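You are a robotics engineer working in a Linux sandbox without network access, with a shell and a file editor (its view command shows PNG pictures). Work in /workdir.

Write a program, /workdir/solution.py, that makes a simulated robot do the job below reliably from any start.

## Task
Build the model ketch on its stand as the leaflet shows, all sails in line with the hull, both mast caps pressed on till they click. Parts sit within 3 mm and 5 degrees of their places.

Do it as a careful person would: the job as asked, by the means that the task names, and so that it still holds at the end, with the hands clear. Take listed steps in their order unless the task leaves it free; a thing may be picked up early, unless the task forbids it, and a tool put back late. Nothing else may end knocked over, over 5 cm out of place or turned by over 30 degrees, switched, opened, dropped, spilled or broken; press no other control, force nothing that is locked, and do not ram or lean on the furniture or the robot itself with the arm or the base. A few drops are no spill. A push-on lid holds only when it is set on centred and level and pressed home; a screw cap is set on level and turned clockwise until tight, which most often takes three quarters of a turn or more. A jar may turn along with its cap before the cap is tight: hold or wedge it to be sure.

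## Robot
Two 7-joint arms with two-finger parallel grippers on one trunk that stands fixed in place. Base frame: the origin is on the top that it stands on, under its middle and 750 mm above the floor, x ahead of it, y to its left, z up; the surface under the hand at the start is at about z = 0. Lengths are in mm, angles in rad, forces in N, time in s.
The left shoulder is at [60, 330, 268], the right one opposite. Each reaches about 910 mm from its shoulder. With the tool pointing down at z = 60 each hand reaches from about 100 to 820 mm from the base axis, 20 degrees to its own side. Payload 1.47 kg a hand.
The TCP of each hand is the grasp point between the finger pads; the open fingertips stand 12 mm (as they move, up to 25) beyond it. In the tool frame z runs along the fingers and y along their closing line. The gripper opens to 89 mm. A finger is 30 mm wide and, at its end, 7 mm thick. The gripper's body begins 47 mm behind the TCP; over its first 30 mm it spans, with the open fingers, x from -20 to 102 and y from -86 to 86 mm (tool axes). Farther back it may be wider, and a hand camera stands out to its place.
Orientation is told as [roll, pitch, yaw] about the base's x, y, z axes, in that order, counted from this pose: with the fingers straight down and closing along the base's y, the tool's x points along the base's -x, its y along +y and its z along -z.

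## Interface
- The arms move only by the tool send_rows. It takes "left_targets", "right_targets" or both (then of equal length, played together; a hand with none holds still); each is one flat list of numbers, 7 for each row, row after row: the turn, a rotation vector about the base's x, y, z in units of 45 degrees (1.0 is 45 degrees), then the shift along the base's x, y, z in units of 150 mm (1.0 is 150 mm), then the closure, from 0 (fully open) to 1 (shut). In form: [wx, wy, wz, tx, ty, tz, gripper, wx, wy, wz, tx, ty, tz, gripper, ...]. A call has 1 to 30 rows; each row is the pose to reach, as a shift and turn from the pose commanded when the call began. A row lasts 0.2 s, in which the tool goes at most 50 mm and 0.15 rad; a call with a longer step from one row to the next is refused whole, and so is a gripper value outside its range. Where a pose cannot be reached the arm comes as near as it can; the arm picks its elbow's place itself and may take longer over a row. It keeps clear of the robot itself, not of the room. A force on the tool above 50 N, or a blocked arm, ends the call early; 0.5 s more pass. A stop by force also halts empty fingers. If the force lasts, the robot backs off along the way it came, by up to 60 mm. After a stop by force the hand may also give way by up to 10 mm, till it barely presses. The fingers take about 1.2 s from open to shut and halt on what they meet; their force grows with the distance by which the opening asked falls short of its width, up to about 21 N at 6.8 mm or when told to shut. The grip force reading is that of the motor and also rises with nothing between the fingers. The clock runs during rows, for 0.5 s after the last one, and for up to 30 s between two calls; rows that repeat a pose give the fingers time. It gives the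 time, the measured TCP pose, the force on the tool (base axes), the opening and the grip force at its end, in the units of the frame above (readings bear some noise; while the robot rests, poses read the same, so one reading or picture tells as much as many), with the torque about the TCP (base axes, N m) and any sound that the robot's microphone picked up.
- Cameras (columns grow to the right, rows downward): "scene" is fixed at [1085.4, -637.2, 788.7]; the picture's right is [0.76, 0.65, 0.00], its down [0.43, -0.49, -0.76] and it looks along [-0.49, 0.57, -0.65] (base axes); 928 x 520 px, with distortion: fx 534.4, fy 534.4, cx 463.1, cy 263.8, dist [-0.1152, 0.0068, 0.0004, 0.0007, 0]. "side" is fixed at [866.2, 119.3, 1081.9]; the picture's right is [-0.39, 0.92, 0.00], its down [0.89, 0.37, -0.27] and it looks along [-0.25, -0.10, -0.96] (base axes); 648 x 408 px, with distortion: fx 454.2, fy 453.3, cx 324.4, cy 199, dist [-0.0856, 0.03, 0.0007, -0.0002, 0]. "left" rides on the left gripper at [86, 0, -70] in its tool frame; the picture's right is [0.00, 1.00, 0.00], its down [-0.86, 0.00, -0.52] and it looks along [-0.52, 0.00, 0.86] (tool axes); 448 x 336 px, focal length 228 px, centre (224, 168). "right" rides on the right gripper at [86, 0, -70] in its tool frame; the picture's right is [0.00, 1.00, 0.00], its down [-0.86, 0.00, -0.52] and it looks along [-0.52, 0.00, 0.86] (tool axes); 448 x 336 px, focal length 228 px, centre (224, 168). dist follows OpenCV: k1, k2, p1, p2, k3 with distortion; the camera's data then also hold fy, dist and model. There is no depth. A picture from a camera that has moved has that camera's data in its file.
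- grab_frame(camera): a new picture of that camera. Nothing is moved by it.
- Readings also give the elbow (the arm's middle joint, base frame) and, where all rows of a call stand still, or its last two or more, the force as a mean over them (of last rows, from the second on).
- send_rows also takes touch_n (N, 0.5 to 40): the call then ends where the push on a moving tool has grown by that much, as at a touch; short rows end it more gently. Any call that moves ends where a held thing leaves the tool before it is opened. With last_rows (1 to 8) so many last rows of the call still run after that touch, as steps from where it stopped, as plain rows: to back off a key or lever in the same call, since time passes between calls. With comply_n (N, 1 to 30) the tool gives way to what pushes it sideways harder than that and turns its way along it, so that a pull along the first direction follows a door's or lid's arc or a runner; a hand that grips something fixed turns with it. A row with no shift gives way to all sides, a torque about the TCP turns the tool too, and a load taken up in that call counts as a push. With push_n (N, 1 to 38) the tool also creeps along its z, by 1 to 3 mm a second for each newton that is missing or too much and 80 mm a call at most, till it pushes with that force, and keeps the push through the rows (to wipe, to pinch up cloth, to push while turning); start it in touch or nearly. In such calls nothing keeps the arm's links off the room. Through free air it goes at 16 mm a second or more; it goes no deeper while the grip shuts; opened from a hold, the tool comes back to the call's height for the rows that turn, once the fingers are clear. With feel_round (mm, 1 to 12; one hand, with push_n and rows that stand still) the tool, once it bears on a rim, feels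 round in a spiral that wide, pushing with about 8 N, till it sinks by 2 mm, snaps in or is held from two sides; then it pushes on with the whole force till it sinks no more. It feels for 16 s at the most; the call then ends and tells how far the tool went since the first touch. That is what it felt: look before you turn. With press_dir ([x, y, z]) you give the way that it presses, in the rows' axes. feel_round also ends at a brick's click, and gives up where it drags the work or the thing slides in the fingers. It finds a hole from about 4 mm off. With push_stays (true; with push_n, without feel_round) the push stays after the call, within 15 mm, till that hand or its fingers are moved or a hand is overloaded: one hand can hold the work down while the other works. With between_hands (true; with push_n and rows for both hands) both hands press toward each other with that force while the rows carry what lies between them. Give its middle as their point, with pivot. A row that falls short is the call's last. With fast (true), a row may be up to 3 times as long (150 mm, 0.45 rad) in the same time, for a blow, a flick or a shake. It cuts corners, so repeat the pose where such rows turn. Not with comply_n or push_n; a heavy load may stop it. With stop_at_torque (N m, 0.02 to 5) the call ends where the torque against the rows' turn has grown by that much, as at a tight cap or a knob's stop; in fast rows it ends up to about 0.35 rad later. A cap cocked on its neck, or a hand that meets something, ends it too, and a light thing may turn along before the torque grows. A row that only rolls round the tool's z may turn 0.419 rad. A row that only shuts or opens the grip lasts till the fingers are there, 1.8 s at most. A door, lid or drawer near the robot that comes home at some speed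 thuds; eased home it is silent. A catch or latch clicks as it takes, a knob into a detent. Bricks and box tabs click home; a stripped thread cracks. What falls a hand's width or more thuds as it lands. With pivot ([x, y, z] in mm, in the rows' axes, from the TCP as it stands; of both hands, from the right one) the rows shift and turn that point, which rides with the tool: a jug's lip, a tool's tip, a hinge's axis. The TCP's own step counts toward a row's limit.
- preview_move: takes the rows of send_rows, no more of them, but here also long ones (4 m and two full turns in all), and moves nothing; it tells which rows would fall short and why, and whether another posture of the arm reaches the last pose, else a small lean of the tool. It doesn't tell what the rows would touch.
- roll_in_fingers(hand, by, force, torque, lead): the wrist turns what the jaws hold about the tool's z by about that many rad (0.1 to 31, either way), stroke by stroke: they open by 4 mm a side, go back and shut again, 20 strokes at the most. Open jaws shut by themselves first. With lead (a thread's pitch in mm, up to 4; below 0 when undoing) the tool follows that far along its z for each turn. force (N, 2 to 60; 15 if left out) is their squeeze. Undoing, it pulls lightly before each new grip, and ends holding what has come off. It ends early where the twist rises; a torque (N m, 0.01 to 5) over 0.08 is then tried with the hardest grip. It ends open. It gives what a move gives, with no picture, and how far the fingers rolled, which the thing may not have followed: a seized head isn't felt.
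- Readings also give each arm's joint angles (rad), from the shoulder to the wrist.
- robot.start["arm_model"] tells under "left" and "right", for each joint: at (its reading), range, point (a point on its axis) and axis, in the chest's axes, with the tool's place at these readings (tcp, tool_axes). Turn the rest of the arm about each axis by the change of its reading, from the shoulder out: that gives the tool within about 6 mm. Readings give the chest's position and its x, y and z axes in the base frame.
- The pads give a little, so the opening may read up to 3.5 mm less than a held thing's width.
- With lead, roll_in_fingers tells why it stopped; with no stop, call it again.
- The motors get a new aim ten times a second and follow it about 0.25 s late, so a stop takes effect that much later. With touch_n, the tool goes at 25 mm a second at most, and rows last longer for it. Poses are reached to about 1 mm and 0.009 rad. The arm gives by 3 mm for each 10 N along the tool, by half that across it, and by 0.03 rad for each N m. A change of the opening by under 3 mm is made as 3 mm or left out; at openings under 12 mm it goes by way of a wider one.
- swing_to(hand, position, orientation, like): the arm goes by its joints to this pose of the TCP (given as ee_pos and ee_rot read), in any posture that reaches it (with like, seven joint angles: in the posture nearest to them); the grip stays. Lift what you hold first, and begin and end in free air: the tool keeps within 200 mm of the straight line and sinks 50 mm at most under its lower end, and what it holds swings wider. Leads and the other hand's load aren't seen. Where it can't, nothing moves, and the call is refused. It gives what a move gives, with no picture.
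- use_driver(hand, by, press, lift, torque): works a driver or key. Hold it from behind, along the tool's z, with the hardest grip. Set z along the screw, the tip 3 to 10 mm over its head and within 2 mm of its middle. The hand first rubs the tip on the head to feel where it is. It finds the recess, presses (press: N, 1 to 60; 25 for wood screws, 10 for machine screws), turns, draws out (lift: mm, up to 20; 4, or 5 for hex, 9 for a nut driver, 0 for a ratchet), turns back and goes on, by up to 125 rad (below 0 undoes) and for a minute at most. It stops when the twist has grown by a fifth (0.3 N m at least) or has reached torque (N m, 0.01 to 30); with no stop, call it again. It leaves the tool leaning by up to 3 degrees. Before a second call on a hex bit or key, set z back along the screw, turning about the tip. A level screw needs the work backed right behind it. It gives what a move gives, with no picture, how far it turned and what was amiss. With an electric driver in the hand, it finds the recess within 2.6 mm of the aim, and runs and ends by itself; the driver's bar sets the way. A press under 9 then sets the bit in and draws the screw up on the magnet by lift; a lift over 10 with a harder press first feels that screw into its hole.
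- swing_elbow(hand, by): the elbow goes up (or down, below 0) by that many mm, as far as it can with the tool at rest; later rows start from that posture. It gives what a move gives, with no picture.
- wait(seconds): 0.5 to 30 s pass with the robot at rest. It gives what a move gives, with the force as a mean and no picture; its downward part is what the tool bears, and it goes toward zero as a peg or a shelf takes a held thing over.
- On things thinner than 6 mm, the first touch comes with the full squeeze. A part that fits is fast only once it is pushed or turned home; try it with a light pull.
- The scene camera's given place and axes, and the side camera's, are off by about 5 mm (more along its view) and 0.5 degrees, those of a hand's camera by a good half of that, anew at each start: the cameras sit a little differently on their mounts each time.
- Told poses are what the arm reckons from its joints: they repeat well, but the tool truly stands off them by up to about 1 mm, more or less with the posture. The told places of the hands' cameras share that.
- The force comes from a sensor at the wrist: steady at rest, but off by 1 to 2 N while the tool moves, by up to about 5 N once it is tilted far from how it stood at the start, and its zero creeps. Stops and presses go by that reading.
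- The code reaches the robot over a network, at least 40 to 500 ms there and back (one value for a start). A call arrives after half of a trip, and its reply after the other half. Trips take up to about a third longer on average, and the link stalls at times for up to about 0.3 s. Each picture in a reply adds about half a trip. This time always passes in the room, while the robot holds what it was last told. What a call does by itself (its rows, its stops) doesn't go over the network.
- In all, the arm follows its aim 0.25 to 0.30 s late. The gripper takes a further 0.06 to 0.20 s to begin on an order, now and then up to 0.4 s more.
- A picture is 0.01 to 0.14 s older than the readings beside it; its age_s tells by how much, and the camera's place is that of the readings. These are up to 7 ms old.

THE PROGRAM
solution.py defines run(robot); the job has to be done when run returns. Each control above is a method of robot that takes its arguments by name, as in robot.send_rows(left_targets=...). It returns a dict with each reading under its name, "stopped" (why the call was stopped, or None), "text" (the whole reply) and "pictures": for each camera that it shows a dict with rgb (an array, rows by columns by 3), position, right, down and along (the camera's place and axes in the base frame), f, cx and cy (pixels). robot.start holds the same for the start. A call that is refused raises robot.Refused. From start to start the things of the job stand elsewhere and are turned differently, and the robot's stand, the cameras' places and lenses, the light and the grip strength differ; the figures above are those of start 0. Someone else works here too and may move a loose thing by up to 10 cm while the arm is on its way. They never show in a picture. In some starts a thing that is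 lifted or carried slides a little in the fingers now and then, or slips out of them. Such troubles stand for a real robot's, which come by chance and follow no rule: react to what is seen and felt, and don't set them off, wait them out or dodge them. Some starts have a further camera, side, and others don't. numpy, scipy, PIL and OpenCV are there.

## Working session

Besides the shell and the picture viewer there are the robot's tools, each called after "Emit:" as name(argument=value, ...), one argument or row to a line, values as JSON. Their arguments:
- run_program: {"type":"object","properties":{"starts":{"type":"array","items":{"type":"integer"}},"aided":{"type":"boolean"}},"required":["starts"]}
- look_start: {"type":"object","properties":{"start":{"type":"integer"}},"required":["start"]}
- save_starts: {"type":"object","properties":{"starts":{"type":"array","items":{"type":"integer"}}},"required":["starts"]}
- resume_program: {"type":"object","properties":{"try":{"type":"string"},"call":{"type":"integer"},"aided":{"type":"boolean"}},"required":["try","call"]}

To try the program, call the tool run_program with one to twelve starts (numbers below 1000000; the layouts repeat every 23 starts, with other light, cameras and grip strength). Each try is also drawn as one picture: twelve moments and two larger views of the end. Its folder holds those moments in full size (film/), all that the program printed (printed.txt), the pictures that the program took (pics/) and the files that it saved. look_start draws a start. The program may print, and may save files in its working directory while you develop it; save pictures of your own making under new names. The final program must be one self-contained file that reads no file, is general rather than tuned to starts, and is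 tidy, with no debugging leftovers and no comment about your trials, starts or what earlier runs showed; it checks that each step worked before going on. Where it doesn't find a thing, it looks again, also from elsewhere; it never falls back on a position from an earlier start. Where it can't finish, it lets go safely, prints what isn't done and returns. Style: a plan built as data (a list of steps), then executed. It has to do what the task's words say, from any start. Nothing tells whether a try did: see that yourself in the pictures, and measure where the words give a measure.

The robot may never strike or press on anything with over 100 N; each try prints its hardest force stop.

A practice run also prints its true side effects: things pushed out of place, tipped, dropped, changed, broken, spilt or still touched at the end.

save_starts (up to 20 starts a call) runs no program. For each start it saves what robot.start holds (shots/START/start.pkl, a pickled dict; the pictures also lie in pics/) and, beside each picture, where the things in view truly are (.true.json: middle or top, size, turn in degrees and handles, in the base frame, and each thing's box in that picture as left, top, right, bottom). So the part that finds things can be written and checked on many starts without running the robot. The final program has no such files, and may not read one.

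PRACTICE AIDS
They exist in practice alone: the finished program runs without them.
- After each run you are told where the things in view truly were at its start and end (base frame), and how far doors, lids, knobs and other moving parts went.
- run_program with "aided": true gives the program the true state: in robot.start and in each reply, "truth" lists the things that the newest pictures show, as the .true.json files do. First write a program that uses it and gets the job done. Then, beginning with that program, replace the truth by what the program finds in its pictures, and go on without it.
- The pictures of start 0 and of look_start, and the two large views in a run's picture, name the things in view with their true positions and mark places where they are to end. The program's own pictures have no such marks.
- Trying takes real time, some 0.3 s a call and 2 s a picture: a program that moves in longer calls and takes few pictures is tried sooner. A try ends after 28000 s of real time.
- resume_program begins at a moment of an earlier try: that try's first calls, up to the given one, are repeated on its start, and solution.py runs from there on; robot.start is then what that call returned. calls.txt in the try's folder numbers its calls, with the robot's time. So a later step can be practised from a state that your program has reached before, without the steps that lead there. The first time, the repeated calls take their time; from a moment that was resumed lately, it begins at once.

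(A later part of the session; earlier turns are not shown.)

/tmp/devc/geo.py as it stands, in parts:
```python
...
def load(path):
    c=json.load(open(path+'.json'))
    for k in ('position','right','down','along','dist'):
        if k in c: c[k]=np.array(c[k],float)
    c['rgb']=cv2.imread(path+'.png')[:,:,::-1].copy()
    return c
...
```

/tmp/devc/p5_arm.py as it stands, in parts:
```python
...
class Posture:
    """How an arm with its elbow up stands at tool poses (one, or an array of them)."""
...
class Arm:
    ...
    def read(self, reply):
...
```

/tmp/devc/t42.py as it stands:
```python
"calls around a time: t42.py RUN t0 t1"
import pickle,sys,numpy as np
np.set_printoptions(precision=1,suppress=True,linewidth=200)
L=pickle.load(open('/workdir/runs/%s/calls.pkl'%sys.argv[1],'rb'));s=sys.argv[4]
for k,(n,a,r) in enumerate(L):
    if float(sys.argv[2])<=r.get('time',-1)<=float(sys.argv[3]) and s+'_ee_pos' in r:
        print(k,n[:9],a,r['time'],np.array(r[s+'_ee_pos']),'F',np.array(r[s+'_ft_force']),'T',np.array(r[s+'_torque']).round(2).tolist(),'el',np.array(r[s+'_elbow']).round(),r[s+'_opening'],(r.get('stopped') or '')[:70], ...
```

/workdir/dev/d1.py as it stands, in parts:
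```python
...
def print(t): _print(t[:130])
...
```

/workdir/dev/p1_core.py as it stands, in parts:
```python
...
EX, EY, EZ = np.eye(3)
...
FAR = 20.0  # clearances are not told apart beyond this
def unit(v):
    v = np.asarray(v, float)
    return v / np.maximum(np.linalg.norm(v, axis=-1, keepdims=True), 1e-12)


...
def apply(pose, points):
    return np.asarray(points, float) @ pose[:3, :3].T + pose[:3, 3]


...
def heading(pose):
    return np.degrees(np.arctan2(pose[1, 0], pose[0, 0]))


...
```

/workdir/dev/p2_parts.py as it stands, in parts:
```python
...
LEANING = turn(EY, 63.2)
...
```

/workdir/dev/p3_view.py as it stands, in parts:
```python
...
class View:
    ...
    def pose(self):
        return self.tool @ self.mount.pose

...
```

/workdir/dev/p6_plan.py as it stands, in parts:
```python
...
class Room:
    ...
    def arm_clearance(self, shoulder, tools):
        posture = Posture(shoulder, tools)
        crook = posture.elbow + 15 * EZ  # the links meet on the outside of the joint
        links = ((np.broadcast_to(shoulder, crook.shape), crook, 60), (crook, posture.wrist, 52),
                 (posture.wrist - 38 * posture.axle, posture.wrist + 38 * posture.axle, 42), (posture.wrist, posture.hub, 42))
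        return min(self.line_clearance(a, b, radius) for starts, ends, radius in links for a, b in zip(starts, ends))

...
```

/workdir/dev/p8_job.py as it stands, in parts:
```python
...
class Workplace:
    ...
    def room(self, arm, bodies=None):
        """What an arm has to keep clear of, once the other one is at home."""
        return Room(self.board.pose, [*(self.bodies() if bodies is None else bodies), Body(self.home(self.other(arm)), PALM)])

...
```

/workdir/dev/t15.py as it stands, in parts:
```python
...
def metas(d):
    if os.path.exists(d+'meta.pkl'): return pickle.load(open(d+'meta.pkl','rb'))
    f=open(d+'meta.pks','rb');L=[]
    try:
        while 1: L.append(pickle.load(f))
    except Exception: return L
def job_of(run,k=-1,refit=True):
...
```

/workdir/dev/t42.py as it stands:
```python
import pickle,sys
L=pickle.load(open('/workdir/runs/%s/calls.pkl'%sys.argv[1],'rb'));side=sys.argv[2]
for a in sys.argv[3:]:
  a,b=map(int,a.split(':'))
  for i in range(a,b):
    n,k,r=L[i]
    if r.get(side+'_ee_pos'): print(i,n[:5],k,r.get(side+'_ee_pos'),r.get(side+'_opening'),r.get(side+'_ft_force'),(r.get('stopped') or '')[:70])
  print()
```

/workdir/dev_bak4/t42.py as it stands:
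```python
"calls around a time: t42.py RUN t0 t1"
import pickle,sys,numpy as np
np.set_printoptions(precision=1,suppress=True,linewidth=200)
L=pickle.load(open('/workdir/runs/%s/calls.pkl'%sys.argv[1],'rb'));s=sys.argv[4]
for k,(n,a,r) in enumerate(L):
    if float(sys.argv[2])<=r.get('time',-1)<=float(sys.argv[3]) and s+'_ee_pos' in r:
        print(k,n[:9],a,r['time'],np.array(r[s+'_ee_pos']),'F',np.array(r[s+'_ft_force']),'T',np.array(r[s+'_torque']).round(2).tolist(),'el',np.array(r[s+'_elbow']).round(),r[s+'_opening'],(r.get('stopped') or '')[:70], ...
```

```bash
cd /workdir/dev; cat p5_arm.py; cat cases.py | head -40
```

```text
# ---------------------------------------------------------------- the arms

UPPER_ARM, FOREARM, FOREARM_KINK, WRIST_OFFSET, HAND_LENGTH = 297.7, 351.3, np.radians(12.75), 76.0, 246.8
FULL_OPENING = 88.8
BACK_OFF = 60.0


class Setback(Exception):
    """Something did not go as planned; it may be worth another try."""


def dot(u, v):
    return (u * v).sum(-1, keepdims=True)


class Posture:
    """How an arm with its elbow up stands at tool poses (one, or an array of them)."""

    def __init__(self, shoulder, poses):
        axis = poses[..., :3, 2]
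        self.shoulder = shoulder
        self.hub = poses[..., :3, 3] - HAND_LENGTH * axis
        forearm = unit(self.hub - shoulder) * (1, 1, 0)
        for _ in range(6):
            out = unit(forearm - axis * dot(forearm, axis))
            self.wrist = self.hub - WRIST_OFFSET * out
            ahead = unit(self.wrist - shoulder)
            span = dot(self.wrist - shoulder, ahead)
            up = unit(EZ - ahead * ahead[..., 2:])
            along = (UPPER_ARM ** 2 - FOREARM ** 2 + span ** 2) / (2 * span)
            self.elbow = shoulder + ahead * along + up * np.sqrt((UPPER_ARM ** 2 - along ** 2).clip(0))
            chord = unit(self.wrist - self.elbow)
            forearm = chord * np.cos(FOREARM_KINK) + unit(chord * dot(up, chord) - up) * np.sin(FOREARM_KINK)
        self.span = span[..., 0]
        self.bend = np.degrees(np.arccos(dot(forearm, axis).clip(-1, 1)))[..., 0]
        x = poses[..., :3, 0]
        self.wind = np.degrees(np.arctan2(dot(np.cross(out, x), axis), dot(out, x)))[..., 0]
        self.axle = unit(np.cross(forearm, axis))
        self.roll = np.degrees(np.arccos(dot(self.axle, np.cross(up, ahead)).clip(-1, 1)))[..., 0]

    def possible(self, slack=0):
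        return ((self.span < 640 + slack) & (self.span > 230 - slack) & (self.bend > 17 - slack) & (self.bend < 160 + slack)
                & (self.roll < 95 + slack))

    @property
    def strain(self):
        """A cost that grows toward the arm's limits, and is infinite beyond them."""
        cost = ((self.span - 590).clip(0) / 25) ** 2 + ((np.abs(self.wind) - 125).clip(0) / 20) ** 2
        cost += ((40 - self.bend).clip(0) / 15) ** 2 + (self.roll / 60) ** 2
        return np.where(self.possible() & (np.abs(self.wind) < 162), cost, np.inf)


def closure_for(opening):
    return float(np.clip(1 - opening / FULL_OPENING, 0, 1))


class Arm:
    """One arm with its gripper and its camera."""

    def __init__(self, robot, side):
        self.robot, self.side = robot, side
        joint = robot.start["arm_model"][side]["point"][0]
        self.shoulder = np.asarray(robot.start["chest position"]) + joint
        self.offset = np.zeros(3)  # what its told places lack
        self.clicks = 0  # how many were heard while it moved
        self.read(robot.start)
        self.aim = self.pose  # the pose last commanded, from which rows count
        self.closure = closure_for(self.opening)
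        self.mount = Body(inv(self.pose) @ camera_pose(robot.start["pictures"][side]))
        self.first_view = self.view(robot.start["pictures"][side])
        self.held = None
        self.source = None  # where the held part can go back to: a pose, the shift that takes it out, and its support there
        self.hold = None  # the held part's pose and a view of it, as last made sure of

    def read(self, reply):
        def reading(name):
            return np.asarray(reply[f"{self.side}_{name}"], float)

        self.pose = shift(*reading("ee_pos") + self.offset)
        self.pose[:3, :3] = Rotation.from_euler("xyz", reading("ee_rot")).as_matrix()
        self.pose = self.pose @ TOOL_DOWN
        self.opening, self.force = float(reading("opening")), reading("ft_force")
        self.joints = reading("joint angles")
        self.wind = np.degrees(self.joints[6]) * (1 if self.side == "right" else -1)
        self.elbow, self.reply = reading("elbow"), reply
        self.clicks += any(sound in str(reply.get("heard")) for sound in ("click", "snap"))

    def send(self, poses, **options):
        """Plays up to 30 poses as rows. Tells why they were stopped, if they were."""
        rows = [[*rotvec(pose @ inv(self.aim)) * 4 / np.pi, *(pose - self.aim)[:3, 3] / 150, self.closure] for pose in poses]
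        try:
            self.read(self.robot.send_rows(**{f"{self.side}_targets": np.ravel(rows).tolist()}, **options))
        except self.robot.Refused as refusal:
            raise Setback(f"a move was refused: {refusal}") from refusal
        astray = self.reply["stopped"] or max(gap(poses[-1], self.pose)) > 2.5
        self.aim = self.pose if astray else between(poses[-1], self.pose, 0.2)
        if self.held and ("left the tool" in (self.reply["stopped"] or "") or self.opening < 1):
            raise Setback(f"the {self.let_loose().name} slipped out")
        return self.reply["stopped"]

    def let_loose(self):
        """Notes that the held part is on its own again, and gives it."""
        part, self.held = self.held, None
        part.pose, part.carrier = self.pose @ part.pose, None
        return part

    def play(self, poses, **options):
        for start in range(0, len(poses), 30):
            stopped = self.send(poses[start:start + 30], **options)
            if stopped:
                return stopped
        return None

    def follow(self, waypoints, step=40.0, **options):
        """Goes through poses on straight lines."""
        poses, last = [], self.aim
        for pose in waypoints:
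            distance, degrees = gap(last, pose)
            count = int(max(distance / step, degrees / 7.5)) + 1
            poses += [between(last, pose, (k + 1) / count) for k in range(count)]
            last = pose
        return self.play(poses, **options)

    def travel(self, poses):
        """Plays a long way in pieces, and keeps the elbow up between them, since it tends to drift."""
        for start in range(0, len(poses), 8):
            sag = Posture(self.shoulder, self.pose).elbow[2] - self.elbow[2]
            if sag > 6:
                with suppress(self.robot.Refused):
                    self.read(self.robot.swing_elbow(hand=self.side, by=sag + 20))
            stopped = self.follow(poses[start:start + 8])
            if stopped:
                return stopped
        return None

    def grip(self, opening):
        self.closure = closure_for(opening)
        self.send([self.aim])

    def back_off(self):
        """Draws the hand back along its fingers, as far as the arm can."""
        poses = stack(lambda back: self.aim @ shift(z=-back), np.linspace(15, BACK_OFF, 4))
        self.follow(list(itertools.takewhile(lambda pose: Posture(self.shoulder, pose).possible(8), poses)))

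    def settle(self):
        self.send([self.aim] * 2)

    def view(self, picture):
        return View(picture, self.mount, self.pose, self.side, self.opening)

    def look(self):
        self.settle()
        return self.view(self.robot.grab_frame(camera=self.side)["pictures"][self.side])
from t15 import *
CASES=pickle.load(open('cases.pkl','rb'))
class R: start=pickle.load(open('../shots/0/start.pkl','rb'))
def job_from(L,k=0):
    job=Job(R());S=L[k]['state'];job.views=[]
    for a,s in zip(job.arms,S['arms']): a.mount.pose=s[0].copy();a.pose=a.aim=job.home(a)
    for b in [job.stand,job.board,job.holders,job.leaflet,*job.parts.values()]:
        x=S['bodies'][b.name];b.pose,b.carrier,b.built=x[:3];b.support,b.handy,b.tumbled=x[3:]
        if b.built: b.pivot=b.kind.pivot
    g=np.array([4.8,.05,.12])
    for e in L:
        cam=dict(e['cam']);cam['rgb']=cv2.imdecode(cam['rgb'],1);a=job.arms[('left','right').index(e['side'])]
        v=View(cam,a.mount,e['tool'],e['side'],e['open']);v.balance(job.board.pose,job.bodies(),g);g=v.grey;job.views.append(v)
    DEV['truth']=L[k]['truth'];DEV['job']=job
    return job
```

```bash
cd /workdir/dev; python t42.py 037_start71 left 1947:1958 | cut -c1-200; grep -n "v247\]" ../runs/037_start71/log.txt | cut -c1-100;  grep -n "v271\]" ../runs/037_start71/log.txt | cut -c1-100
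```

```text
1947 send_ {} [460.5, 304.4, 53.3] 0.0 [0.5, 0.2, 0.4] 
1948 send_ {} [483.3, 294.1, 64.7] 0.0 [0.2, 0.6, 0.9] 
1949 swing {'hand': 'left', 'by': np.float64(26.510548321306942)} [482.8, 294.2, 64.0] 0.0 [0.4, 0.8, 0.9] 
1950 send_ {} [505.5, 284.8, 74.2] 0.0 [0.4, 1.0, 0.9] 
1951 swing {'hand': 'left', 'by': np.float64(32.25288758244517)} [505.7, 284.8, 74.1] 0.0 [0.3, 0.7, 0.5] 
1952 send_ {} [515.6, 279.9, 78.6] 0.0 [0.4, 1.0, 0.6] 
1953 send_ {'touch_n': 3} [491.0, 270.2, 65.8] 0.0 [0.6, 0.7, 0.4] 
1954 send_ {'touch_n': 1.5} [490.4, 269.5, 61.0] 0.0 [0.7, 0.5, 1.4] stopped in row 9 (left hand): the force on the tool changed by as much
1955 send_ {} [490.4, 269.4, 61.9] 0.0 [0.7, 0.5, 0.9] 
1956 send_ {'touch_n': 6} [452.6, 362.4, 61.7] 0.0 [0.6, 0.7, 1.0] 
1957 send_ {} [453.9, 358.4, 62.6] 0.0 [0.4, 1.0, 0.4] 

397:[1473/345 t2067 c1455 v247]     lead 0.58 0.33
398:[1473/345 t2067 c1455 v247]   examined main cap ground 2 views 0.54 (0.58) at [463.6 280.    7.9
399:[1477/349 t2067 c1455 v247]   handy? main cap None
400:[1502/373 t2067 c1455 v247]     reach in left 5.5 tilt 65
401:[1512/373 t2105 c1459 v247]   shove main cap by [ 0. 60.  0.] at [463.6 280.    7.9] hd -125.5 t
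420:[1721/471 t2400 c1605 v271]     lead 0.58 0.33
421:[1721/471 t2400 c1605 v271]   examined main cap ground 2 views 0.55 (0.58) at [463.6 280.    7.8
422:[1725/475 t2400 c1605 v271]   handy? main cap None
423:[1749/498 t2400 c1605 v271]     reach in left 5.7 tilt 65
424:[1758/498 t2435 c1608 v271]   shove main cap by [64. 64.  0.] at [463.6 280.    7.8] hd -120.4 t
425:[1761/498 t2445 c1613 v271]    STOPPED stopped in row 2 (left hand): the arm was blocked; the co
```

```bash
cd /workdir/dev; sed -n 1,58p p2_parts.py; cat sub.py; cat t15.py
```

```text
# ---------------------------------------------------------------- the hand

def finger_tip(opening):
    """How far the fingertips stand beyond the TCP."""
    return np.sqrt(55.0 ** 2 - (opening / 2 - 8.9) ** 2) - 30.0


def finger_poses(opening):
    return [turn(EZ, a) @ shift(0, opening / 2, finger_tip(opening)) for a in (0, 180)]


PAD = [(-13, -1.7), (13, -1.7), (14.3, -3), (14.3, -36), (13, -37.2), (-13, -37.2), (-14.3, -36), (-14.3, -3)]
FINGER = Shape(Solid([[(x, y, z) for x, z in PAD] for y in (0.1, 2.1)], creased=False),
               box(-15.4, 15.4, 2.5, -39, -1.9, None, 4.6, creased=False), box(-7.9, 7.9, 3.4, -48, -11.9, None, 10.5, creased=False),
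               Solid([[(x, y, z) for y, z in ((4, -40), (14, -37), (51, -59), (43, -85), (0, -85))] for x in (-18, 18)],
                     drawn=False))
FINGER_BULK = Shape(box(-15.5, 15.5, 3.5, -45, 0, None, 3.5), *FINGER.solids[2:])
LENS = (86, 0, -70)
PALM = Shape(Solid([rectangle(-24, 24, -50, 50, -45), rectangle(-38, 38, -50, 50, -150)]),
             lathe(0, [(-292, 38), (-150, 38)], None), box(-53, -26, 17, -114, -76, None), box(-10, 10, 10, -177, -155, None, -46),
             plate([(72, -80), (94, -60), (108, -84), (86, -101)], 15, None),
             plate([(36, -115), (78, -86), (86, -96), (36, -128)], 6, None), spacing=20)


# ---------------------------------------------------------------- the kit (x to the bow, z up, as built)

@dataclass
class Pinch:
    """Where the pads may bear on a part, and how wide it is there."""
    point: tuple
    width: float
    across: tuple = (0, 1, 0)
    cost: float = 0.0
    skews: tuple = (0,)  # by how many degrees the jaws may sit askew on it, to fetch the part from afar


class Makeshift(Pinch):
    """A pinch that does not serve to fit a part, but only to fetch it or to turn it over."""


@dataclass(eq=False)
class Kind:
    """What is known of a part."""
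    shape: Shape
    pinches: list = ()
    symmetry: int = 1  # how many turns about its z leave it the same
    entry: float = 0.0  # how far it travels from first meeting its seat till it is home
    way: tuple = (0, 0, -1)  # the direction of that travel
    berth: tuple = (0, 0, 0)  # by how much it is kept to one side till that travel begins
    holder: np.ndarray = None  # its pose in the tray's holder, if it comes in one
    draw: float = 0.0  # how far it has to be drawn up to be clear of that holder
    firm: float = 2.5  # the push (N) at which it counts as stopped
    snap: float = 0.0  # the last of its travel, for which it has to be pressed
    play: float = 4.5  # the degrees by which it may seem turned in its seat
    pivot: tuple = None  # the point about which it can lean or turn in its seat
    sheet: tuple = None  # where it is held to trim it, if it turns freely about its z
def sub(f,a,b,n=1):
    s=open(f).read();assert s.count(a)>=1,(f,a);open(f,'w').write(s.replace(a,b) if n==0 else s.replace(a,b,n))
def cut(f,a,b,new):
    s=open(f).read();i=s.index(a);j=s.index(b,i) if b else len(s);open(f,'w').write(s[:i]+new+s[j:])
from devlib import *
exec(open("d1.py").read());print=_print
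import glob,time
def metas(d):
    if os.path.exists(d+'meta.pkl'): return pickle.load(open(d+'meta.pkl','rb'))
    f=open(d+'meta.pks','rb');L=[]
    try:
        while 1: L.append(pickle.load(f))
    except Exception: return L
def job_of(run,k=-1,refit=True):
    "job in the state of view k, with all views"
    d=glob.glob('/workdir/runs/%s/'%run)[0]
    L=metas(d)
    class R: start=pickle.load(open('../shots/0/start.pkl','rb'))
    job=Job(R());job.views=[];job.L=L
    S=L[k]['state']
    for a,s in zip(job.arms,S['arms']): a.mount.pose=s[0].copy();a.pose=a.aim=job.home(a)
    for b in [job.stand,job.board,job.holders,job.leaflet,*job.parts.values()]:
        x=S['bodies'][b.name];b.pose,b.carrier,b.built=x[:3]
        if len(x)>3: b.support,b.handy,b.tumbled=x[3:]
        elif isinstance(b,Part) and b.kind.holder is not None: b.support='holder'
        if b.built: b.pivot=b.kind.pivot
    for e in L:
        cam=dict(e['cam']);cam['rgb']=cv2.imdecode(cam['rgb'],1);a=job.arms[('left','right').index(e['side'])]
        job.views.append(View(cam,a.mount,e['tool'],e['side'],e['open']))
    if run.startswith('025'):
        a=job.arms[1];views=[v for v in job.views if v.side==a.side];stand=Body(job.stand.pose,STAND)
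        fit([(v,b) for v in views for b in [stand,*fingers_of(v)]],{stand:(2,2,1,.1,.1,.5),a.mount:(1,1,1,.35,.35,.35)},job.bodies(job.stand),(5,4,3,2,2))
    g=np.array([4.8,.05,.12])
    for v in job.views: v.balance(job.board.pose,job.bodies(),g);g=v.grey
    DEV['truth']=L[k]['truth'];DEV['job']=job
    return job
def note(text,part=None): print(text,'' if part is None else middle_of(part).round(1),flush=True)
def silhouette(view,body):
    m=np.zeros(view.size[::-1],np.uint8);P=view.place(body)
    for s in body.shape.solids:
        c=apply(P,s.corners);c=c[c[:,2]>15]
        if len(c)>2: cv2.fillConvexPoly(m,cv2.convexHull(np.int32(view.pixels(c).clip(-2000,2000)*8)),1,shift=3)
    return m>0
STARTS=(0,1,2,3,5,6,8,10,11,12,15,19)
if __name__=='__main__':
  out={}
  for s in STARTS:
    job=job_of('025_start%d'%s);known=job.bodies();row=[]
    for n in ('red hull','blue hull','cask','hatch','dinghy','cabin','lifebuoy','main cap'):
        p=job.parts[n];t=DEV['truth'][TN.get(n,n)];c=np.array(t['centre'])
        vs=[v for v in job.views if v.inside(v.project(c),10) and (c-v.pose[:3,3])@v.pose[:3,2]>0]
        vs=sorted(vs,key=lambda v:np.linalg.norm(v.pose[:3,3]-c))[:4]
        if 'hull' in n: poses=[shift(*c)@turn(EZ,t['yaw']+a)@shift(*-p.shape.middle) for a in (-1,0,1)]
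        else: poses=[shift(*c)@turn(EZ,a)@align(r,-EZ)@shift(*-p.shape.middle) for r in rests_of(p.kind) if r[2]<-.99 or p.kind.symmetry==ROUND and r[2]<.9 for a in range(0,360,20)]
        sc=recognise(p,vs,known,job.board.pose,poses,4)
        row.append('%s %.2f/%.0f'%(n[:4],sc,np.linalg.norm(middle_of(p)-c)))
        out[s,n]=p.pose
    print(s,*row,flush=True)
  pickle.dump(out,open('poses.pkl','wb'))
  for n,k in KINDS.items(): print(n,[r.round(1).tolist() for r in rests_of(k)])
import devlib;devlib.note=note
```

```bash
cd /workdir/dev; grep -n -B6 -A4 "blocked" ../runs/037_start75/log.txt | cut -c1-260; grep -n "blocked" ../runs/037_start75/calls.txt | cut -c1-300
```

```text
166-[723/195 t893 c542 v94]   examined bowsprit seat 2 views 0.60 (0.60) at [450.7  52.2  91.2] hd 90.1 tilt 1.2 TRUE [451.0, 52.0, 91.0] -149.0 90
167-[723/195 t893 c542 v94]     error bowsprit [ 0.7 -0.2 -0. ] 1.2 [1.  0.6 0.2]
168-[723/195 t893 c542 v94] == fit cask
169-[737/195 t926 c563 v96]     lead 0.52 0.43
170-[737/195 t926 c563 v96]   examined cask ground 2 views 0.52 (0.52) at [ 510.8 -334.7   19.2] hd 134.8 tilt 90.2 TRUE [511.0, -334.0, 18.0] -45.0 90
171-[739/198 t926 c563 v96]   take cask right cost 17.2 tilt 60 grasp [19.7  0.  30. ] z [-0.5  -0.   -0.87] x [ 0.87  0.   -0.5 ] open 34.1
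172:[742/198 t935 c566 v96]    STOPPED stopped in row 2 (right hand): the arm was blocked (upper arm on something outside); the c
173:[742/198 t935 c566 v96] SETBACK stopped on the way: stopped in row 2 (right hand): the arm was blocked (upper arm on something outside); the commanded pose is now the measured one
174:[743/198 t938 c567 v96]    STOPPED stopped in row 3 (right hand): the arm was blocked (upper arm on something outside); the c
175-[762/210 t954 c578 v98]   review blue hull 0.62 [0.3 0.1]
176-[771/211 t983 c590 v100]     lead 0.53 0.44
177-[771/211 t983 c590 v100]   examined cask ground 2 views 0.53 (0.53) at [ 510.7 -334.6   18.8] hd 134.6 tilt 90.1 TRUE [511.0, -334.0, 18.0] -45.0 90
178-[774/214 t983 c590 v100]   take cask right cost 21.4 tilt 60 grasp [-19.7   0.   30. ] z [ 0.5   0.   -0.87] x [-0.87  0.   -0.5 ] open 34.1
179:[777/214 t993 c593 v100]    STOPPED stopped in row 2 (right hand): the arm was blocked (upper arm on something outside); the c
180:[777/214 t993 c593 v100] SETBACK stopped on the way: stopped in row 2 (right hand): the arm was blocked (upper arm on something outside); the commanded pose is now the measured one
181-[797/226 t1010 c604 v102]   review blue hull 0.62 [0.1 0.1]
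182-[807/227 t1040 c616 v104]     lead 0.54 0.44
183-[807/227 t1040 c616 v104]   examined cask ground 2 views 0.54 (0.54) at [ 510.8 -334.6   19.1] hd 135.1 tilt 90.1 TRUE [511.0, -334.0, 18.0] -45.0 90
184-[810/230 t1040 c616 v104]   take cask right cost 25.2 tilt 60 grasp [19.7  0.  30. ] z [-0.5  -0.   -0.87] x [ 0.87  0.   -0.5 ] open 34.1
```

```bash
cd /workdir/dev; cat > t65.py <<'E'
import pickle,sys,numpy as np
L=pickle.load(open('/workdir/runs/%s/calls.pkl'%sys.argv[1],'rb'));side=sys.argv[2]
for a in sys.argv[3:]:
  a,b=map(int,a.split(':'))
  for i in range(a,b):
    n,k,r=L[i]
    if r.get(side+'_ee_pos'): print(i,n[:5],k and {a:np.round(b,0) if a=='by' else b for a,b in k.items() if a!='hand'},np.round(r.get(side+'_ee_pos')),np.round(np.degrees(r.get(side+'_ee_rot'))),'elb',np.round(r.get(side+'_elbow')),np.round(r.get(side+'_joint angles'),2),(r.get('stopped') or '')[30:80])
  print()
E
python t65.py 037_start75 right 926:940 984:995 1040:1052 | cut -c1-220; grep -h "blocked" ../runs/0[23]*/log.txt | sed 's/.*the arm was blocked/B/' | cut -c1-50 | sort | uniq -c; grep -l "upper arm on" ../runs/*/log.txt
```

```text
926 send_ {} [ 450. -178.  190.] [  -0.    0. -178.] elb [  71. -314.  565.] [ 0.06 -0.13  0.3   2.29  0.05  0.97  0.29] 
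928 send_ {} [ 450. -178.  190.] [  -0.    0. -178.] elb [  70. -314.  565.] [ 0.06 -0.13  0.3   2.29  0.05  0.97  0.29] 
929 send_ {} [ 452. -184.  178.] [  -0.    0. -124.] elb [  77. -316.  565.] [ 0.11 -0.11  0.24  2.31  0.04  0.94 -0.65] 
930 send_ {} [ 454. -190.  166.] [  0.   0. -70.] elb [  83. -317.  565.] [ 0.16 -0.09  0.18  2.33  0.02  0.9  -1.6 ] 
931 send_ {} [ 454. -191.  164.] [  0.   0. -60.] elb [  83. -317.  564.] [ 0.17 -0.09  0.17  2.33  0.02  0.9  -1.78] 
932 send_ {} [ 455. -191.  165.] [  0.   0. -60.] elb [  84. -317.  564.] [ 0.17 -0.09  0.17  2.33  0.02  0.9  -1.77] 
934 send_ {} [ 454. -191.  176.] [  0.   0. -60.] elb [  78. -318.  565.] [ 0.17 -0.11  0.17  2.32  0.02  0.93 -1.78] 
935 send_ {} [ 448. -445.  176.] [   5.   32. -112.] elb [  62. -352.  565.] [-0.11 -0.15 -0.43  2.42  0.63  0.96 -2.1 ] 
936 send_ {} [ 445. -542.  176.] [   1.   45. -120.] elb [ 141. -384.  549.] [-0.28  0.17 -0.6   2.13  0.85  1.34 -2.35] 
937 send_ {} [ 445. -543.  137.] [  -0.   45. -120.] elb [ 164. -392.  540.] [-0.3   0.26 -0.58  2.14  0.91  1.3  -2.43] 
938 send_ {} [ 445. -543.  136.] [  -0.   45. -120.] elb [ 164. -392.  540.] [-0.3   0.26 -0.58  2.14  0.91  1.3  -2.43] 

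984 send_ {} [ 450. -211.  194.] [ -0.  -1. 143.] elb [  65. -327.  566.] [ 0.25 -0.16  0.04  2.31  0.02  0.99  0.92] 
985 send_ {} [ 451. -211.  254.] [ -0.  -1. 143.] elb [  49. -331.  565.] [ 0.25 -0.22  0.04  2.19  0.02  1.17  0.93] 
986 send_ {} [ 451. -211.  254.] [ -0.  -1. 143.] elb [  49. -331.  565.] [ 0.25 -0.21  0.04  2.19  0.02  1.17  0.93] 
988 send_ {} [ 451. -211.  254.] [ -0.  -1. 143.] elb [  49. -331.  565.] [ 0.25 -0.21  0.04  2.19  0.02  1.17  0.93] 
989 send_ {} [ 431. -174.  223.] [  5.  32. 129.] elb [  51. -311.  565.] [ 0.26 -0.18  0.4   2.3  -0.55  1.15  1.83] 
990 send_ {} [ 425. -160.  212.] [  0.  45. 120.] elb [  79. -297.  563.] [ 0.3  -0.06  0.52  2.27 -0.75  1.3   2.22] 
991 send_ {} [ 425. -160.  212.] [  0.  45. 120.] elb [  79. -297.  563.] [ 0.3  -0.06  0.52  2.27 -0.75  1.3   2.22] 
993 send_ {} [ 416. -222.  242.] [ 24.  26. 165.] elb [   9. -330.  561.] [ 0.3  -0.34  0.29  2.41 -0.55  1.16  1.19] 
994 send_ {} [ 408. -284.  273.] [  23.    6. -164.] elb [ -29. -370.  549.] [ 0.41 -0.51 -0.03  2.45 -0.46  1.18  0.3 ] 

1040 send_ {} [ 493. -132.  243.] [  0.   0. 150.] elb [ 110. -306.  560.] [ 0.59  0.01 -0.16  1.98  0.    1.15  0.95] 
1041 send_ {} [ 493. -132.  243.] [  0.   0. 150.] elb [ 110. -306.  560.] [ 0.59  0.01 -0.16  1.98  0.    1.15  0.95] 
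1043 send_ {} [ 457. -233.  276.] [   0.    0. -165.] elb [  50. -359.  564.] [ 0.62 -0.25 -0.35  2.15 -0.09  1.23  0.05] 
1044 send_ {} [ 421. -332.  310.] [   0.    0. -124.] elb [  -0. -404.  550.] [ 0.62 -0.47 -0.5   2.19 -0.22  1.37 -0.77] 
1045 swing {'by': np.float64(28.0)} [ 421. -333.  310.] [   0.    0. -124.] elb [  -2. -391.  553.] [ 0.52 -0.45 -0.43  2.19 -0.18  1.36 -0.81] 
1046 send_ {} [ 390. -420.  341.] [ -0.   0. -90.] elb [ -33. -424.  535.] [ 0.56 -0.6  -0.6   2.14 -0.32  1.51 -1.5 ] 
1047 send_ {} [ 390. -420.  340.] [ -0.   0. -90.] elb [ -33. -423.  535.] [ 0.56 -0.59 -0.6   2.14 -0.32  1.51 -1.5 ] 
1048 send_ {} [ 390. -420.  340.] [ -0.   0. -90.] elb [ -33. -423.  535.] [ 0.56 -0.59 -0.6   2.14 -0.32  1.51 -1.5 ] 
1049 send_ {} [ 390. -420.  340.] [ -0.   0. -90.] elb [ -33. -423.  535.] [ 0.56 -0.59 -0.6   2.14 -0.32  1.51 -1.5 ] 
1051 send_ {} [ 390. -420.  340.] [ -0.   0. -90.] elb [ -33. -423.  535.] [ 0.56 -0.59 -0.6   2.14 -0.32  1.51 -1.5 ] 

      3 B (upper arm on something outside); the c
      2 B (upper arm on something outside); the commanded 
      4 B; the commanded pose is now the measured 
../runs/037_start75/log.txt
```

```bash
cd /workdir/dev; head -8 ../runs/037_start75/log.txt | cut -c1-200; ls ../runs/037_start75/film ../runs/037_start75/pics | head -40; python -c "
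import cv2
im=cv2.imread('/workdir/runs/037_start75/film.png');print(im.shape)
a=cv2.imread('/workdir/runs/037_start75/pics/000_scene.png');cv2.imwrite('/workdir/v/a.png',a)"; grep -n "^93[5-6]\|^99[34]" ../runs/037_start75/calls.txt | cut -c1-300
```

```text
[8/2 t11 c8 v0] tray 0.50 [ 443.2 -117.9   12.1]
[8/3 t11 c8 v0] leaflet 0.41 [265.3 -41.8   0.7]
[64/22 t65 c43 v8]   review stand 0.61 [0.2 0. ]
[100/23 t160 c86 v16] offset [ 0.2 -0.   0.4]
[100/23 t160 c86 v16] offset [-0.2  0.  -0.1]
[100/23 t160 c86 v16] board from stand [-0.4 -0.3] 0.03
[101/24 t160 c86 v16] leaflet 0.44 [277.5 -25.    1.2]
[145/42 t173 c93 v18] found red hull 0.85 at [ 625.2 -329.2   27.2] hd 90.0 tilt 0.4 TRUE [625.0, -330.0, 28.0] 90.0 0
../runs/037_start75/film:
00_0s.png
01_41s.png
02_135s.png
03_257s.png
04_403s.png
05_631s.png
06_970s.png
07_1196s.png
08_1475s.png
09_1835s.png
10_2501s.png
11_2893s.png

../runs/037_start75/pics:
000_left.json
000_left.png
000_right.json
000_right.png
000_scene.json
000_scene.png
000_side.json
000_side.png
010_scene.json
010_scene.png
016_right.json
016_right.png
021_right.json
021_right.png
026_right.json
026_right.png
031_right.json
031_right.png
036_right.json
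036_right.png
041_right.json
041_right.png
049_left.json
049_left.png
053_left.json
(1000, 1280, 3)
935:935 1462.2 s send_rows
936:936 1466.3 s send_rows
993:993 1540.7 s grab_frame
994:994 1544.1 s send_rows
```

View /workdir/v/a.png

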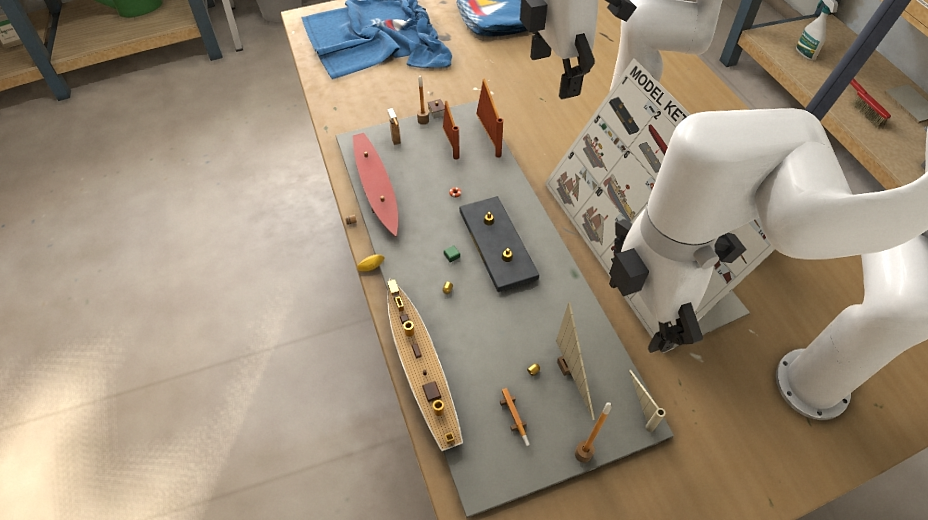

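```bash
cd /workdir/dev; python - <<'E'
import pickle,numpy as np
L=pickle.load(open('/workdir/runs/037_start75/calls.pkl','rb'))
for i,(n,k,r) in enumerate(L):
    if 'blocked' in (r.get('stopped') or ''):
        for j in range(i-2,i+2):
            n,k,r=L[j];side='right'
            if r.get('right_ee_pos'): print(j,n[:5],np.round(r.get(side+'_ee_pos')),np.round(np.degrees(r.get(side+'_ee_rot'))),'elb',np.round(r.get(side+'_elbow')),np.round(r.get(side+'_joint angles'),2),r.get('right_ft_force'),(r.get('stopped') or '')[30:80])
        print()
import glob
s=pickle.load(open('../shots/0/start.pkl','rb'))
for k,v in s['arm_model']['right'].items(): print(k,np.round(v,2).tolist())
E
grep -n "leaflet" ../runs/037_start75/printed.txt | head; python - <<'E'
import sys;sys.path.insert(0,'/workdir/dev')
import os;os.chdir('/workdir/dev')
from t15 import *
L=metas('/workdir/runs/037_start75/')
for k in (17,95,101,-1):
    print(k,L[k]['state']['bodies']['leaflet'][0][:3,3].round(1),heading(L[k]['state']['bodies']['leaflet'][0]))
    for n,t in L[k]['truth'].items():
        if 'leaf' in n: print(n,t)
E
```

```text
563 send_ [ 509. -344.  111.] [ 0.  0. 60.] elb [ 142. -329.  554.] [ 0.09  0.1  -0.13  2.28  0.02  0.76  2.04] [0.1, -0.8, -0.3] 
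564 send_ [ 556. -290.   75.] [ 8. 53. 55.] elb [ 318. -233.  381.] [ 0.39  1.01 -0.18  1.1  -0.29  1.86  2.52] [0.1, 0.2, 0.3] 
565 send_ [ 553. -287.   86.] [ 6. 55. 51.] elb [ 318. -228.  377.] [ 0.41  1.02 -0.2   1.06 -0.29  1.92  2.55] [0.6, 0.0, 0.5]  the arm was blocked (upper arm on something outsi
566 send_ [ 563. -270.  116.] [ 5. 55. 51.] elb [ 319. -224.  369.] [ 0.43  1.05 -0.21  0.92 -0.29  2.02  2.52] [0.8, -0.1, -0.3]  the arm was blocked (upper arm on something outsi

564 send_ [ 556. -290.   75.] [ 8. 53. 55.] elb [ 318. -233.  381.] [ 0.39  1.01 -0.18  1.1  -0.29  1.86  2.52] [0.1, 0.2, 0.3] 
565 send_ [ 553. -287.   86.] [ 6. 55. 51.] elb [ 318. -228.  377.] [ 0.41  1.02 -0.2   1.06 -0.29  1.92  2.55] [0.6, 0.0, 0.5]  the arm was blocked (upper arm on something outsi
566 send_ [ 563. -270.  116.] [ 5. 55. 51.] elb [ 319. -224.  369.] [ 0.43  1.05 -0.21  0.92 -0.29  2.02  2.52] [0.8, -0.1, -0.3]  the arm was blocked (upper arm on something outsi
567 send_ [ 563. -270.  116.] [ 5. 55. 51.] elb [ 319. -224.  369.] [ 0.43  1.05 -0.21  0.92 -0.29  2.02  2.52] [0.7, 0.1, 0.2] 

590 send_ [ 508. -344.  111.] [-0. -0. 60.] elb [ 142. -327.  554.] [ 0.16  0.1  -0.19  2.29  0.03  0.75  2.04] [-0.2, -0.6, 0.2] 
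591 send_ [ 556. -290.   73.] [ 9. 53. 55.] elb [ 315. -223.  378.] [ 0.45  1.02 -0.29  1.1  -0.22  1.85  2.48] [0.8, -0.1, 0.1] 
592 send_ [ 563. -282.   72.] [ 1. 60. 45.] elb [ 331. -219.  318.] [ 0.45  1.23 -0.32  0.78 -0.22  2.06  2.54] [0.8, 0.6, -0.2]  the arm was blocked (upper arm on something outsi
593 send_ [ 563. -282.   72.] [ 1. 60. 45.] elb [ 331. -219.  318.] [ 0.45  1.23 -0.32  0.78 -0.22  2.06  2.54] [0.4, 0.3, -0.1] 

at [1.43, -0.47, -0.87, 2.17, -0.37, 1.31, -2.43]
range [[-3.05, 3.05], [-2.02, 2.06], [-3.05, 3.05], [-0.05, 3.16], [-3.05, 3.05], [-1.66, 3.11], [-3.05, 3.05]]
point [[60.0, -330.0, 0.0], [60.0, -330.0, 0.0], [41.0, -461.4, 261.2], [85.1, -437.5, 276.5], [368.2, -230.5, 256.6], [368.2, -230.5, 256.6], [425.7, -181.0, 159.5]]
axis [[0.0, 0.0, 1.0], [-0.99, 0.14, 0.0], [-0.06, -0.45, 0.89], [-0.54, 0.77, 0.35], [0.73, 0.63, -0.26], [-0.65, 0.76, 0.0], [-0.0, -0.0, -1.0]]
17 [284.4 -23.2   1.4] 3.768300851646906
95 [284.4 -23.2   1.4] 3.768300851646906
101 [284.4 -23.2   1.4] 3.768300851646906
-1 [284.4 -23.2   1.4] 3.768300851646906Traceback (most recent call last):
  File "<stdin>", line 11, in <module>
    return _wrapfunc(a, 'round', decimals=decimals, out=out)
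    return _wrapit(obj, method, *args, **kwds)
    result = getattr(arr, method)(*args, **kwds)
numpy._core._exceptions._UFuncOutputCastingError: Cannot cast ufunc 'multiply' output from dtype('float64') to dtype('bool') with casting rule 'same_kind'
```

```bash
cd /workdir/dev; cat > t66.py <<'E'
from t15 import *
rows=[]
for d in sorted(glob.glob('/workdir/runs/0[23]*_start*/')):
    try:
        L=metas(d);C=pickle.load(open(d+'calls.pkl','rb'))
        leaf=L[min(len(L)-1,20)]['state']['bodies']['leaflet'][0]
    except Exception as e: continue
    if leaf is None: continue
    top=apply(leaf@LEANING,np.r_[np.linspace((-303,-210.4,0),(-303,210.4,0),85),np.linspace((-303,-210.4,0),(0,-210.4,0),60),np.linspace((-303,210.4,0),(0,210.4,0),60)])
    for side,sy in (('left',330),('right',-330)):
        sh=np.array([60,sy,268.]);best=[]
        for i,(n,k,r) in enumerate(C):
            e=r.get(side+'_elbow')
            if e is None: continue
            u=unit(np.array(e)-sh);p=top-sh;al=(p@u).clip(0,298);v=p-al[:,None]*u;dd=np.linalg.norm(v,axis=1);j=dd.argmin()
            q=r[side+'_joint angles'];
            lat=unit(np.cross(EZ,u));up=np.cross(u,lat)
            best.append((dd[j],al[j],v[j]@lat,v[j]@up,i,'blocked' in (r.get('stopped') or '')))
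        b=min(best)
        if b[0]<85: rows.append((b[0],d.split('/')[-2],side,np.round(b[1:4]),b[4],b[5]))
        for b in best:
            if b[5]: print('BLOCK',d.split('/')[-2],side,np.round(b[:4]),b[4])
for r in sorted(rows,key=first)[:30]: print('%.0f'%r[0],*r[1:])
E
python t66.py; cat t64.py
```

```text
BLOCK 031_start5 left [ 211.  265. -195.  -81.] 241
BLOCK 031_start5 right [283.   0.  32. 268.] 241
BLOCK 037_start71 left [ 371.   33. -371.   -4.] 1612
BLOCK 037_start71 left [ 371.   39. -371.   -4.] 1924
BLOCK 037_start71 left [ 371.   32. -371.   -4.] 2133
BLOCK 037_start71 left [ 370.   43. -370.   -4.] 2165
BLOCK 037_start71 right [127.   0.  54. 109.] 1612
BLOCK 037_start71 right [127.   0.  47. 112.] 1924
BLOCK 037_start71 right [127.   0.  58. 107.] 2133
BLOCK 037_start71 right [127.   0.  58. 107.] 2165
BLOCK 037_start75 left [167.   0. 125. 106.] 565
BLOCK 037_start75 left [167.   0. 125. 106.] 566
BLOCK 037_start75 left [167.   0. 125. 106.] 592
BLOCK 037_start75 right [ 63. 115.  46. -43.] 565
BLOCK 037_start75 right [ 60. 117.  45. -40.] 566
BLOCK 037_start75 right [ 48. 122.  45. -19.] 592
46 029_start6 right [116.  -7. -45.] 514 False
46 028_start6 right [118.  -6. -46.] 498 False
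47 037_start75 right [123.  42. -20.] 619 False
48 037_start80 right [170.   4. -48.] 205 False
51 035_start1 left [204. -44. -26.] 1292 False
52 030_start10 left [251. -38. -36.] 259 False
54 037_start69 right [137.  -8. -54.] 244 False
57 033_start66 right [124. -15. -55.] 661 False
57 033_start64 right [127. -11. -56.] 539 False
58 033_start54 right [123.  26. -52.] 1143 False
59 029_start11 right [181.  -8. -58.] 716 False
59 036_start20 right [116. -11. -58.] 925 False
59 033_start62 right [132. -14. -57.] 108 False
60 037_start71 right [135. -18. -58.] 1265 False
61 030_start5 right [280.  -2. -61.] 438 False
61 033_start58 right [143.  40. -46.] 140 False
61 031_start5 right [277.  -1. -61.] 276 False
63 028_start8 right [121.  27. -57.] 1114 False
63 028_start12 right [143.  29. -56.] 103 False
63 032_start4 right [ 88.  13. -62.] 1158 False
66 033_start63 right [ 99.   4. -66.] 426 False
66 036_start2 right [119. -17. -64.] 1336 False
66 029_start0 right [121.   0. -66.] 1225 False
68 028_start3 right [166.  -8. -68.] 539 False
68 031_start4 right [ 84. -20. -65.] 461 False
71 035_start4 right [ 92. -44. -55.] 1022 False
71 030_start14 right [109.  -3. -71.] 554 False
71 037_start78 right [198. -10. -70.] 424 False
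71 034_start0 right [117.  -0. -71.] 160 False
71 028_start0 right [123. -12. -70.] 1131 False
from t45 import *
job=job_for(5);p=job.parts['lifebuoy'];p0=p.pose;rng=np.random.default_rng(1);l0=job.leaflet.pose
p.kind.pinches[1].pitch=float(sys.argv[1]);out=[]
for i in range(10):
    p.pose=p0@twist(rng.normal(0,(1,1,.4,1,1,20)));job.leaflet.pose=shift(*rng.normal(0,(3,3,1)))@l0;d=job.direct(p);s=None if d else job.stopover(p,HARD)
    out.append('D%.0f'%d.cost if d else 'S%.0f'%s[0] if s else 'none')
print(sys.argv[1],*out)
```

```bash
cd /workdir/dev; cat > t67.py <<'E'
from t15 import *
L=metas('/workdir/runs/037_start75/');C=pickle.load(open('/workdir/runs/037_start75/calls.pkl','rb'))
job=job_of('037_start75',95);arm=job.arms[1];room=job.room(arm)
for i in (563,564,565,566,591,592,617,618,619,620,621,622,623,624,625,626,627,628):
    r=C[i][2]
    if not r.get('right_ee_pos'): continue
    arm.read(r);P=Posture(arm.shoulder,arm.pose)
    print(i,C[i][0][:5],arm.pose[:3,3].round(),P.elbow.round(),arm.elbow.round(),'span %.0f'%P.span,'cl %.0f'%room.arm_clearance(arm.shoulder,arm.pose[None]),r['right_ft_force'],(r['stopped'] or '')[:40])
E
./mk.sh p[1-9]_*.py >/dev/null; cat mk.sh b.sh; python t67.py
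```

```text
#!/bin/bash
cd /workdir/dev; cat "$@" > ../solution.py; python3 -m py_compile ../solution.py
#!/bin/bash
cd /workdir/dev; ./mk.sh p[1-9]_*.py d1.py x.py
563 send_ [ 509. -344.  111.] [ 142. -333.  554.] [ 142. -329.  554.] span 384 cl 20 [0.1, -0.8, -0.3] 
564 send_ [ 556. -290.   75.] [ 324. -252.  382.] [ 318. -233.  381.] span 610 cl 20 [0.1, 0.2, 0.3] 
565 send_ [ 553. -287.   86.] [ 324. -248.  378.] [ 318. -228.  377.] span 615 cl 20 [0.6, 0.0, 0.5] stopped in row 2 (right hand): the arm w
566 send_ [ 563. -270.  116.] [ 325. -240.  371.] [ 319. -224.  369.] span 628 cl 20 [0.8, -0.1, -0.3] stopped in row 3 (right hand): the arm w
591 send_ [ 556. -290.   73.] [ 324. -252.  381.] [ 315. -223.  378.] span 611 cl 20 [0.8, -0.1, 0.1] 
592 send_ [ 563. -282.   72.] [ 339. -239.  321.] [ 331. -219.  318.] span 638 cl 20 [0.8, 0.6, -0.2] stopped in row 2 (right hand): the arm w
617 send_ [ 556. -290.   73.] [ 323. -251.  382.] [ 311. -212.  376.] span 609 cl 20 [1.2, 0.7, 0.4] 
618 swing [ 556. -290.   74.] [ 323. -251.  383.] [ 313. -218.  378.] span 609 cl 20 [0.6, 0.6, 0.0] 
619 send_ [ 563. -283.   69.] [ 338. -238.  324.] [ 329. -214.  320.] span 636 cl 20 [0.8, 0.8, 0.1] 
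620 send_ [ 562. -283.   69.] [ 338. -238.  324.] [ 329. -214.  320.] span 636 cl 20 [0.5, 0.4, 0.2] 
622 send_ [ 553. -291.   62.] [ 335. -242.  341.] [ 324. -212.  337.] span 627 cl 20 [0.8, 0.8, 0.0] 
623 send_ [ 525. -319.   38.] [ 327. -256.  376.] [ 313. -211.  370.] span 595 cl 20 [0.9, 0.7, 0.0] 
624 send_ [ 525. -319.   38.] [ 327. -256.  376.] [ 313. -211.  370.] span 595 cl 20 [0.8, 0.7, 0.1] 
626 send_ [ 525. -319.   38.] [ 327. -256.  376.] [ 313. -211.  370.] span 595 cl 20 [0.7, 0.6, 0.0] 
627 send_ [ 525. -319.   38.] [ 327. -256.  376.] [ 313. -211.  370.] span 595 cl 20 [0.6, 0.4, 0.0] 
```

```bash
cd /workdir/dev; cat >> t67.py <<'E'
print(arm.shoulder,job.leaflet.pose[:3,3],len(room.tall),FAR)
t=room.tall[room.tall[:,2]>240];print(t[np.argsort(t[:,1])[:8]].round())
t=room.points[room.points[:,2]>240];print(t[np.argsort(t[:,1])[:8]].round())
E
python t67.py | tail -18; grep -n "def skin" -A22 p1_core.py; cat devlib.py | head -20
```

```text
627 send_ [ 525. -319.   38.] [ 327. -256.  376.] [ 313. -211.  370.] span 595 cl 20 [0.6, 0.4, 0.0] 
[  60.1 -329.9  268.1] [284.44 -23.16   1.42] 2038 20.0
[[ 152. -195.  268.]
 [ 160. -194.  253.]
 [ 154. -186.  263.]
 [ 162. -186.  248.]
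 [ 147. -123.  268.]
 [ 155. -123.  253.]
 [ 149. -115.  263.]
 [ 157. -115.  248.]]
[[ 155. -242.  269.]
 [ 162. -242.  262.]
 [ 166. -241.  254.]
 [ 170. -241.  246.]
 [ 154. -234.  269.]
 [ 157. -234.  264.]
 [ 162. -234.  253.]
 [ 165. -233.  248.]]
206:    def skin(self):
207-        """Points all over the surface, and the solid that each belongs to."""
208-        pitch, points, owners = 1.5 * self.spacing, [], []
209-        for k, solid in enumerate(self.solids):
210-            found = [solid.corners]
211-            for triangle in solid.corners[ConvexHull(solid.corners).simplices]:
212-                n = int(np.ptp(triangle, axis=0).max() / pitch * 1.5) + 1
213-                i, j = np.triu_indices(n + 1)
214-                found.append(np.c_[i, j - i, n - j] @ triangle / n)
215-            found = np.concatenate(found)
216-            found = found[np.unique(np.floor(found / pitch), axis=0, return_index=True)[1]]
217-            points.append(found)
218-            owners.append(np.full(len(found), k))
219-        return np.concatenate(points), np.concatenate(owners)
220-
221-    @cached_property
222-    def facets(self):
223-        """Points strewn evenly over the surface, with the normal and the colour at each."""
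224-        hulls, dice = [ConvexHull(solid.corners) for solid in self.solids], np.random.default_rng(0)
225-        triangles = np.concatenate([hull.points[hull.simplices] for hull in hulls])
226-        areas = np.linalg.norm(np.cross(triangles[:, 1] - triangles[:, 0], triangles[:, 2] - triangles[:, 0]), axis=1)
227-        chosen = np.searchsorted(np.cumsum(areas), (np.arange(160) + 0.5) / 160 * areas.sum())
228-        points = (triangles[chosen] * dice.dirichlet((1, 1, 1), 160)[..., None]).sum(1)
import pickle,sys,os,json
import numpy as np
np.set_printoptions(precision=2,suppress=True,linewidth=170)
from tile import tile
G={}
for f in ('p1_core.py','p2_parts.py','p3_view.py','p4_fit.py','p5_arm.py','p6_plan.py','p7_find.py','p8_job.py','p9_do.py'):
    f=os.path.join(os.path.dirname(os.path.abspath(__file__)),f)
    if os.path.exists(f): exec(compile(open(f).read(),f,'exec'),globals())
def tool_of(e):
    T=np.eye(4);T[:3,:3]=e['R'];T[:3,3]=e['p'];return T@TOOL_DOWN
def load_log(path):
    L=pickle.load(open(path,'rb')); M={};told={}
    for side in ('left','right'):
        ms=[inv(tool_of(e))@camera_pose(e['cam']) for e in L if e['side']==side]
        if not ms: continue
        m=np.eye(4);m[:3,3]=np.median([x[:3,3] for x in ms],0);m[:3,:3]=Rotation.from_matrix([x[:3,:3] for x in ms]).mean().as_matrix()
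        told[side]=m;M[side]=Body(m.copy())
    V=[View(e['cam'],M[e['side']],camera_pose(e['cam'])@inv(told[e['side']]),e['side'],e.get('open',88.8)) for e in L]
    return L,V,M
def overlay(v,bodies,blockers=(),scale=3,crop=None,gain=1.0,lines=True):
```

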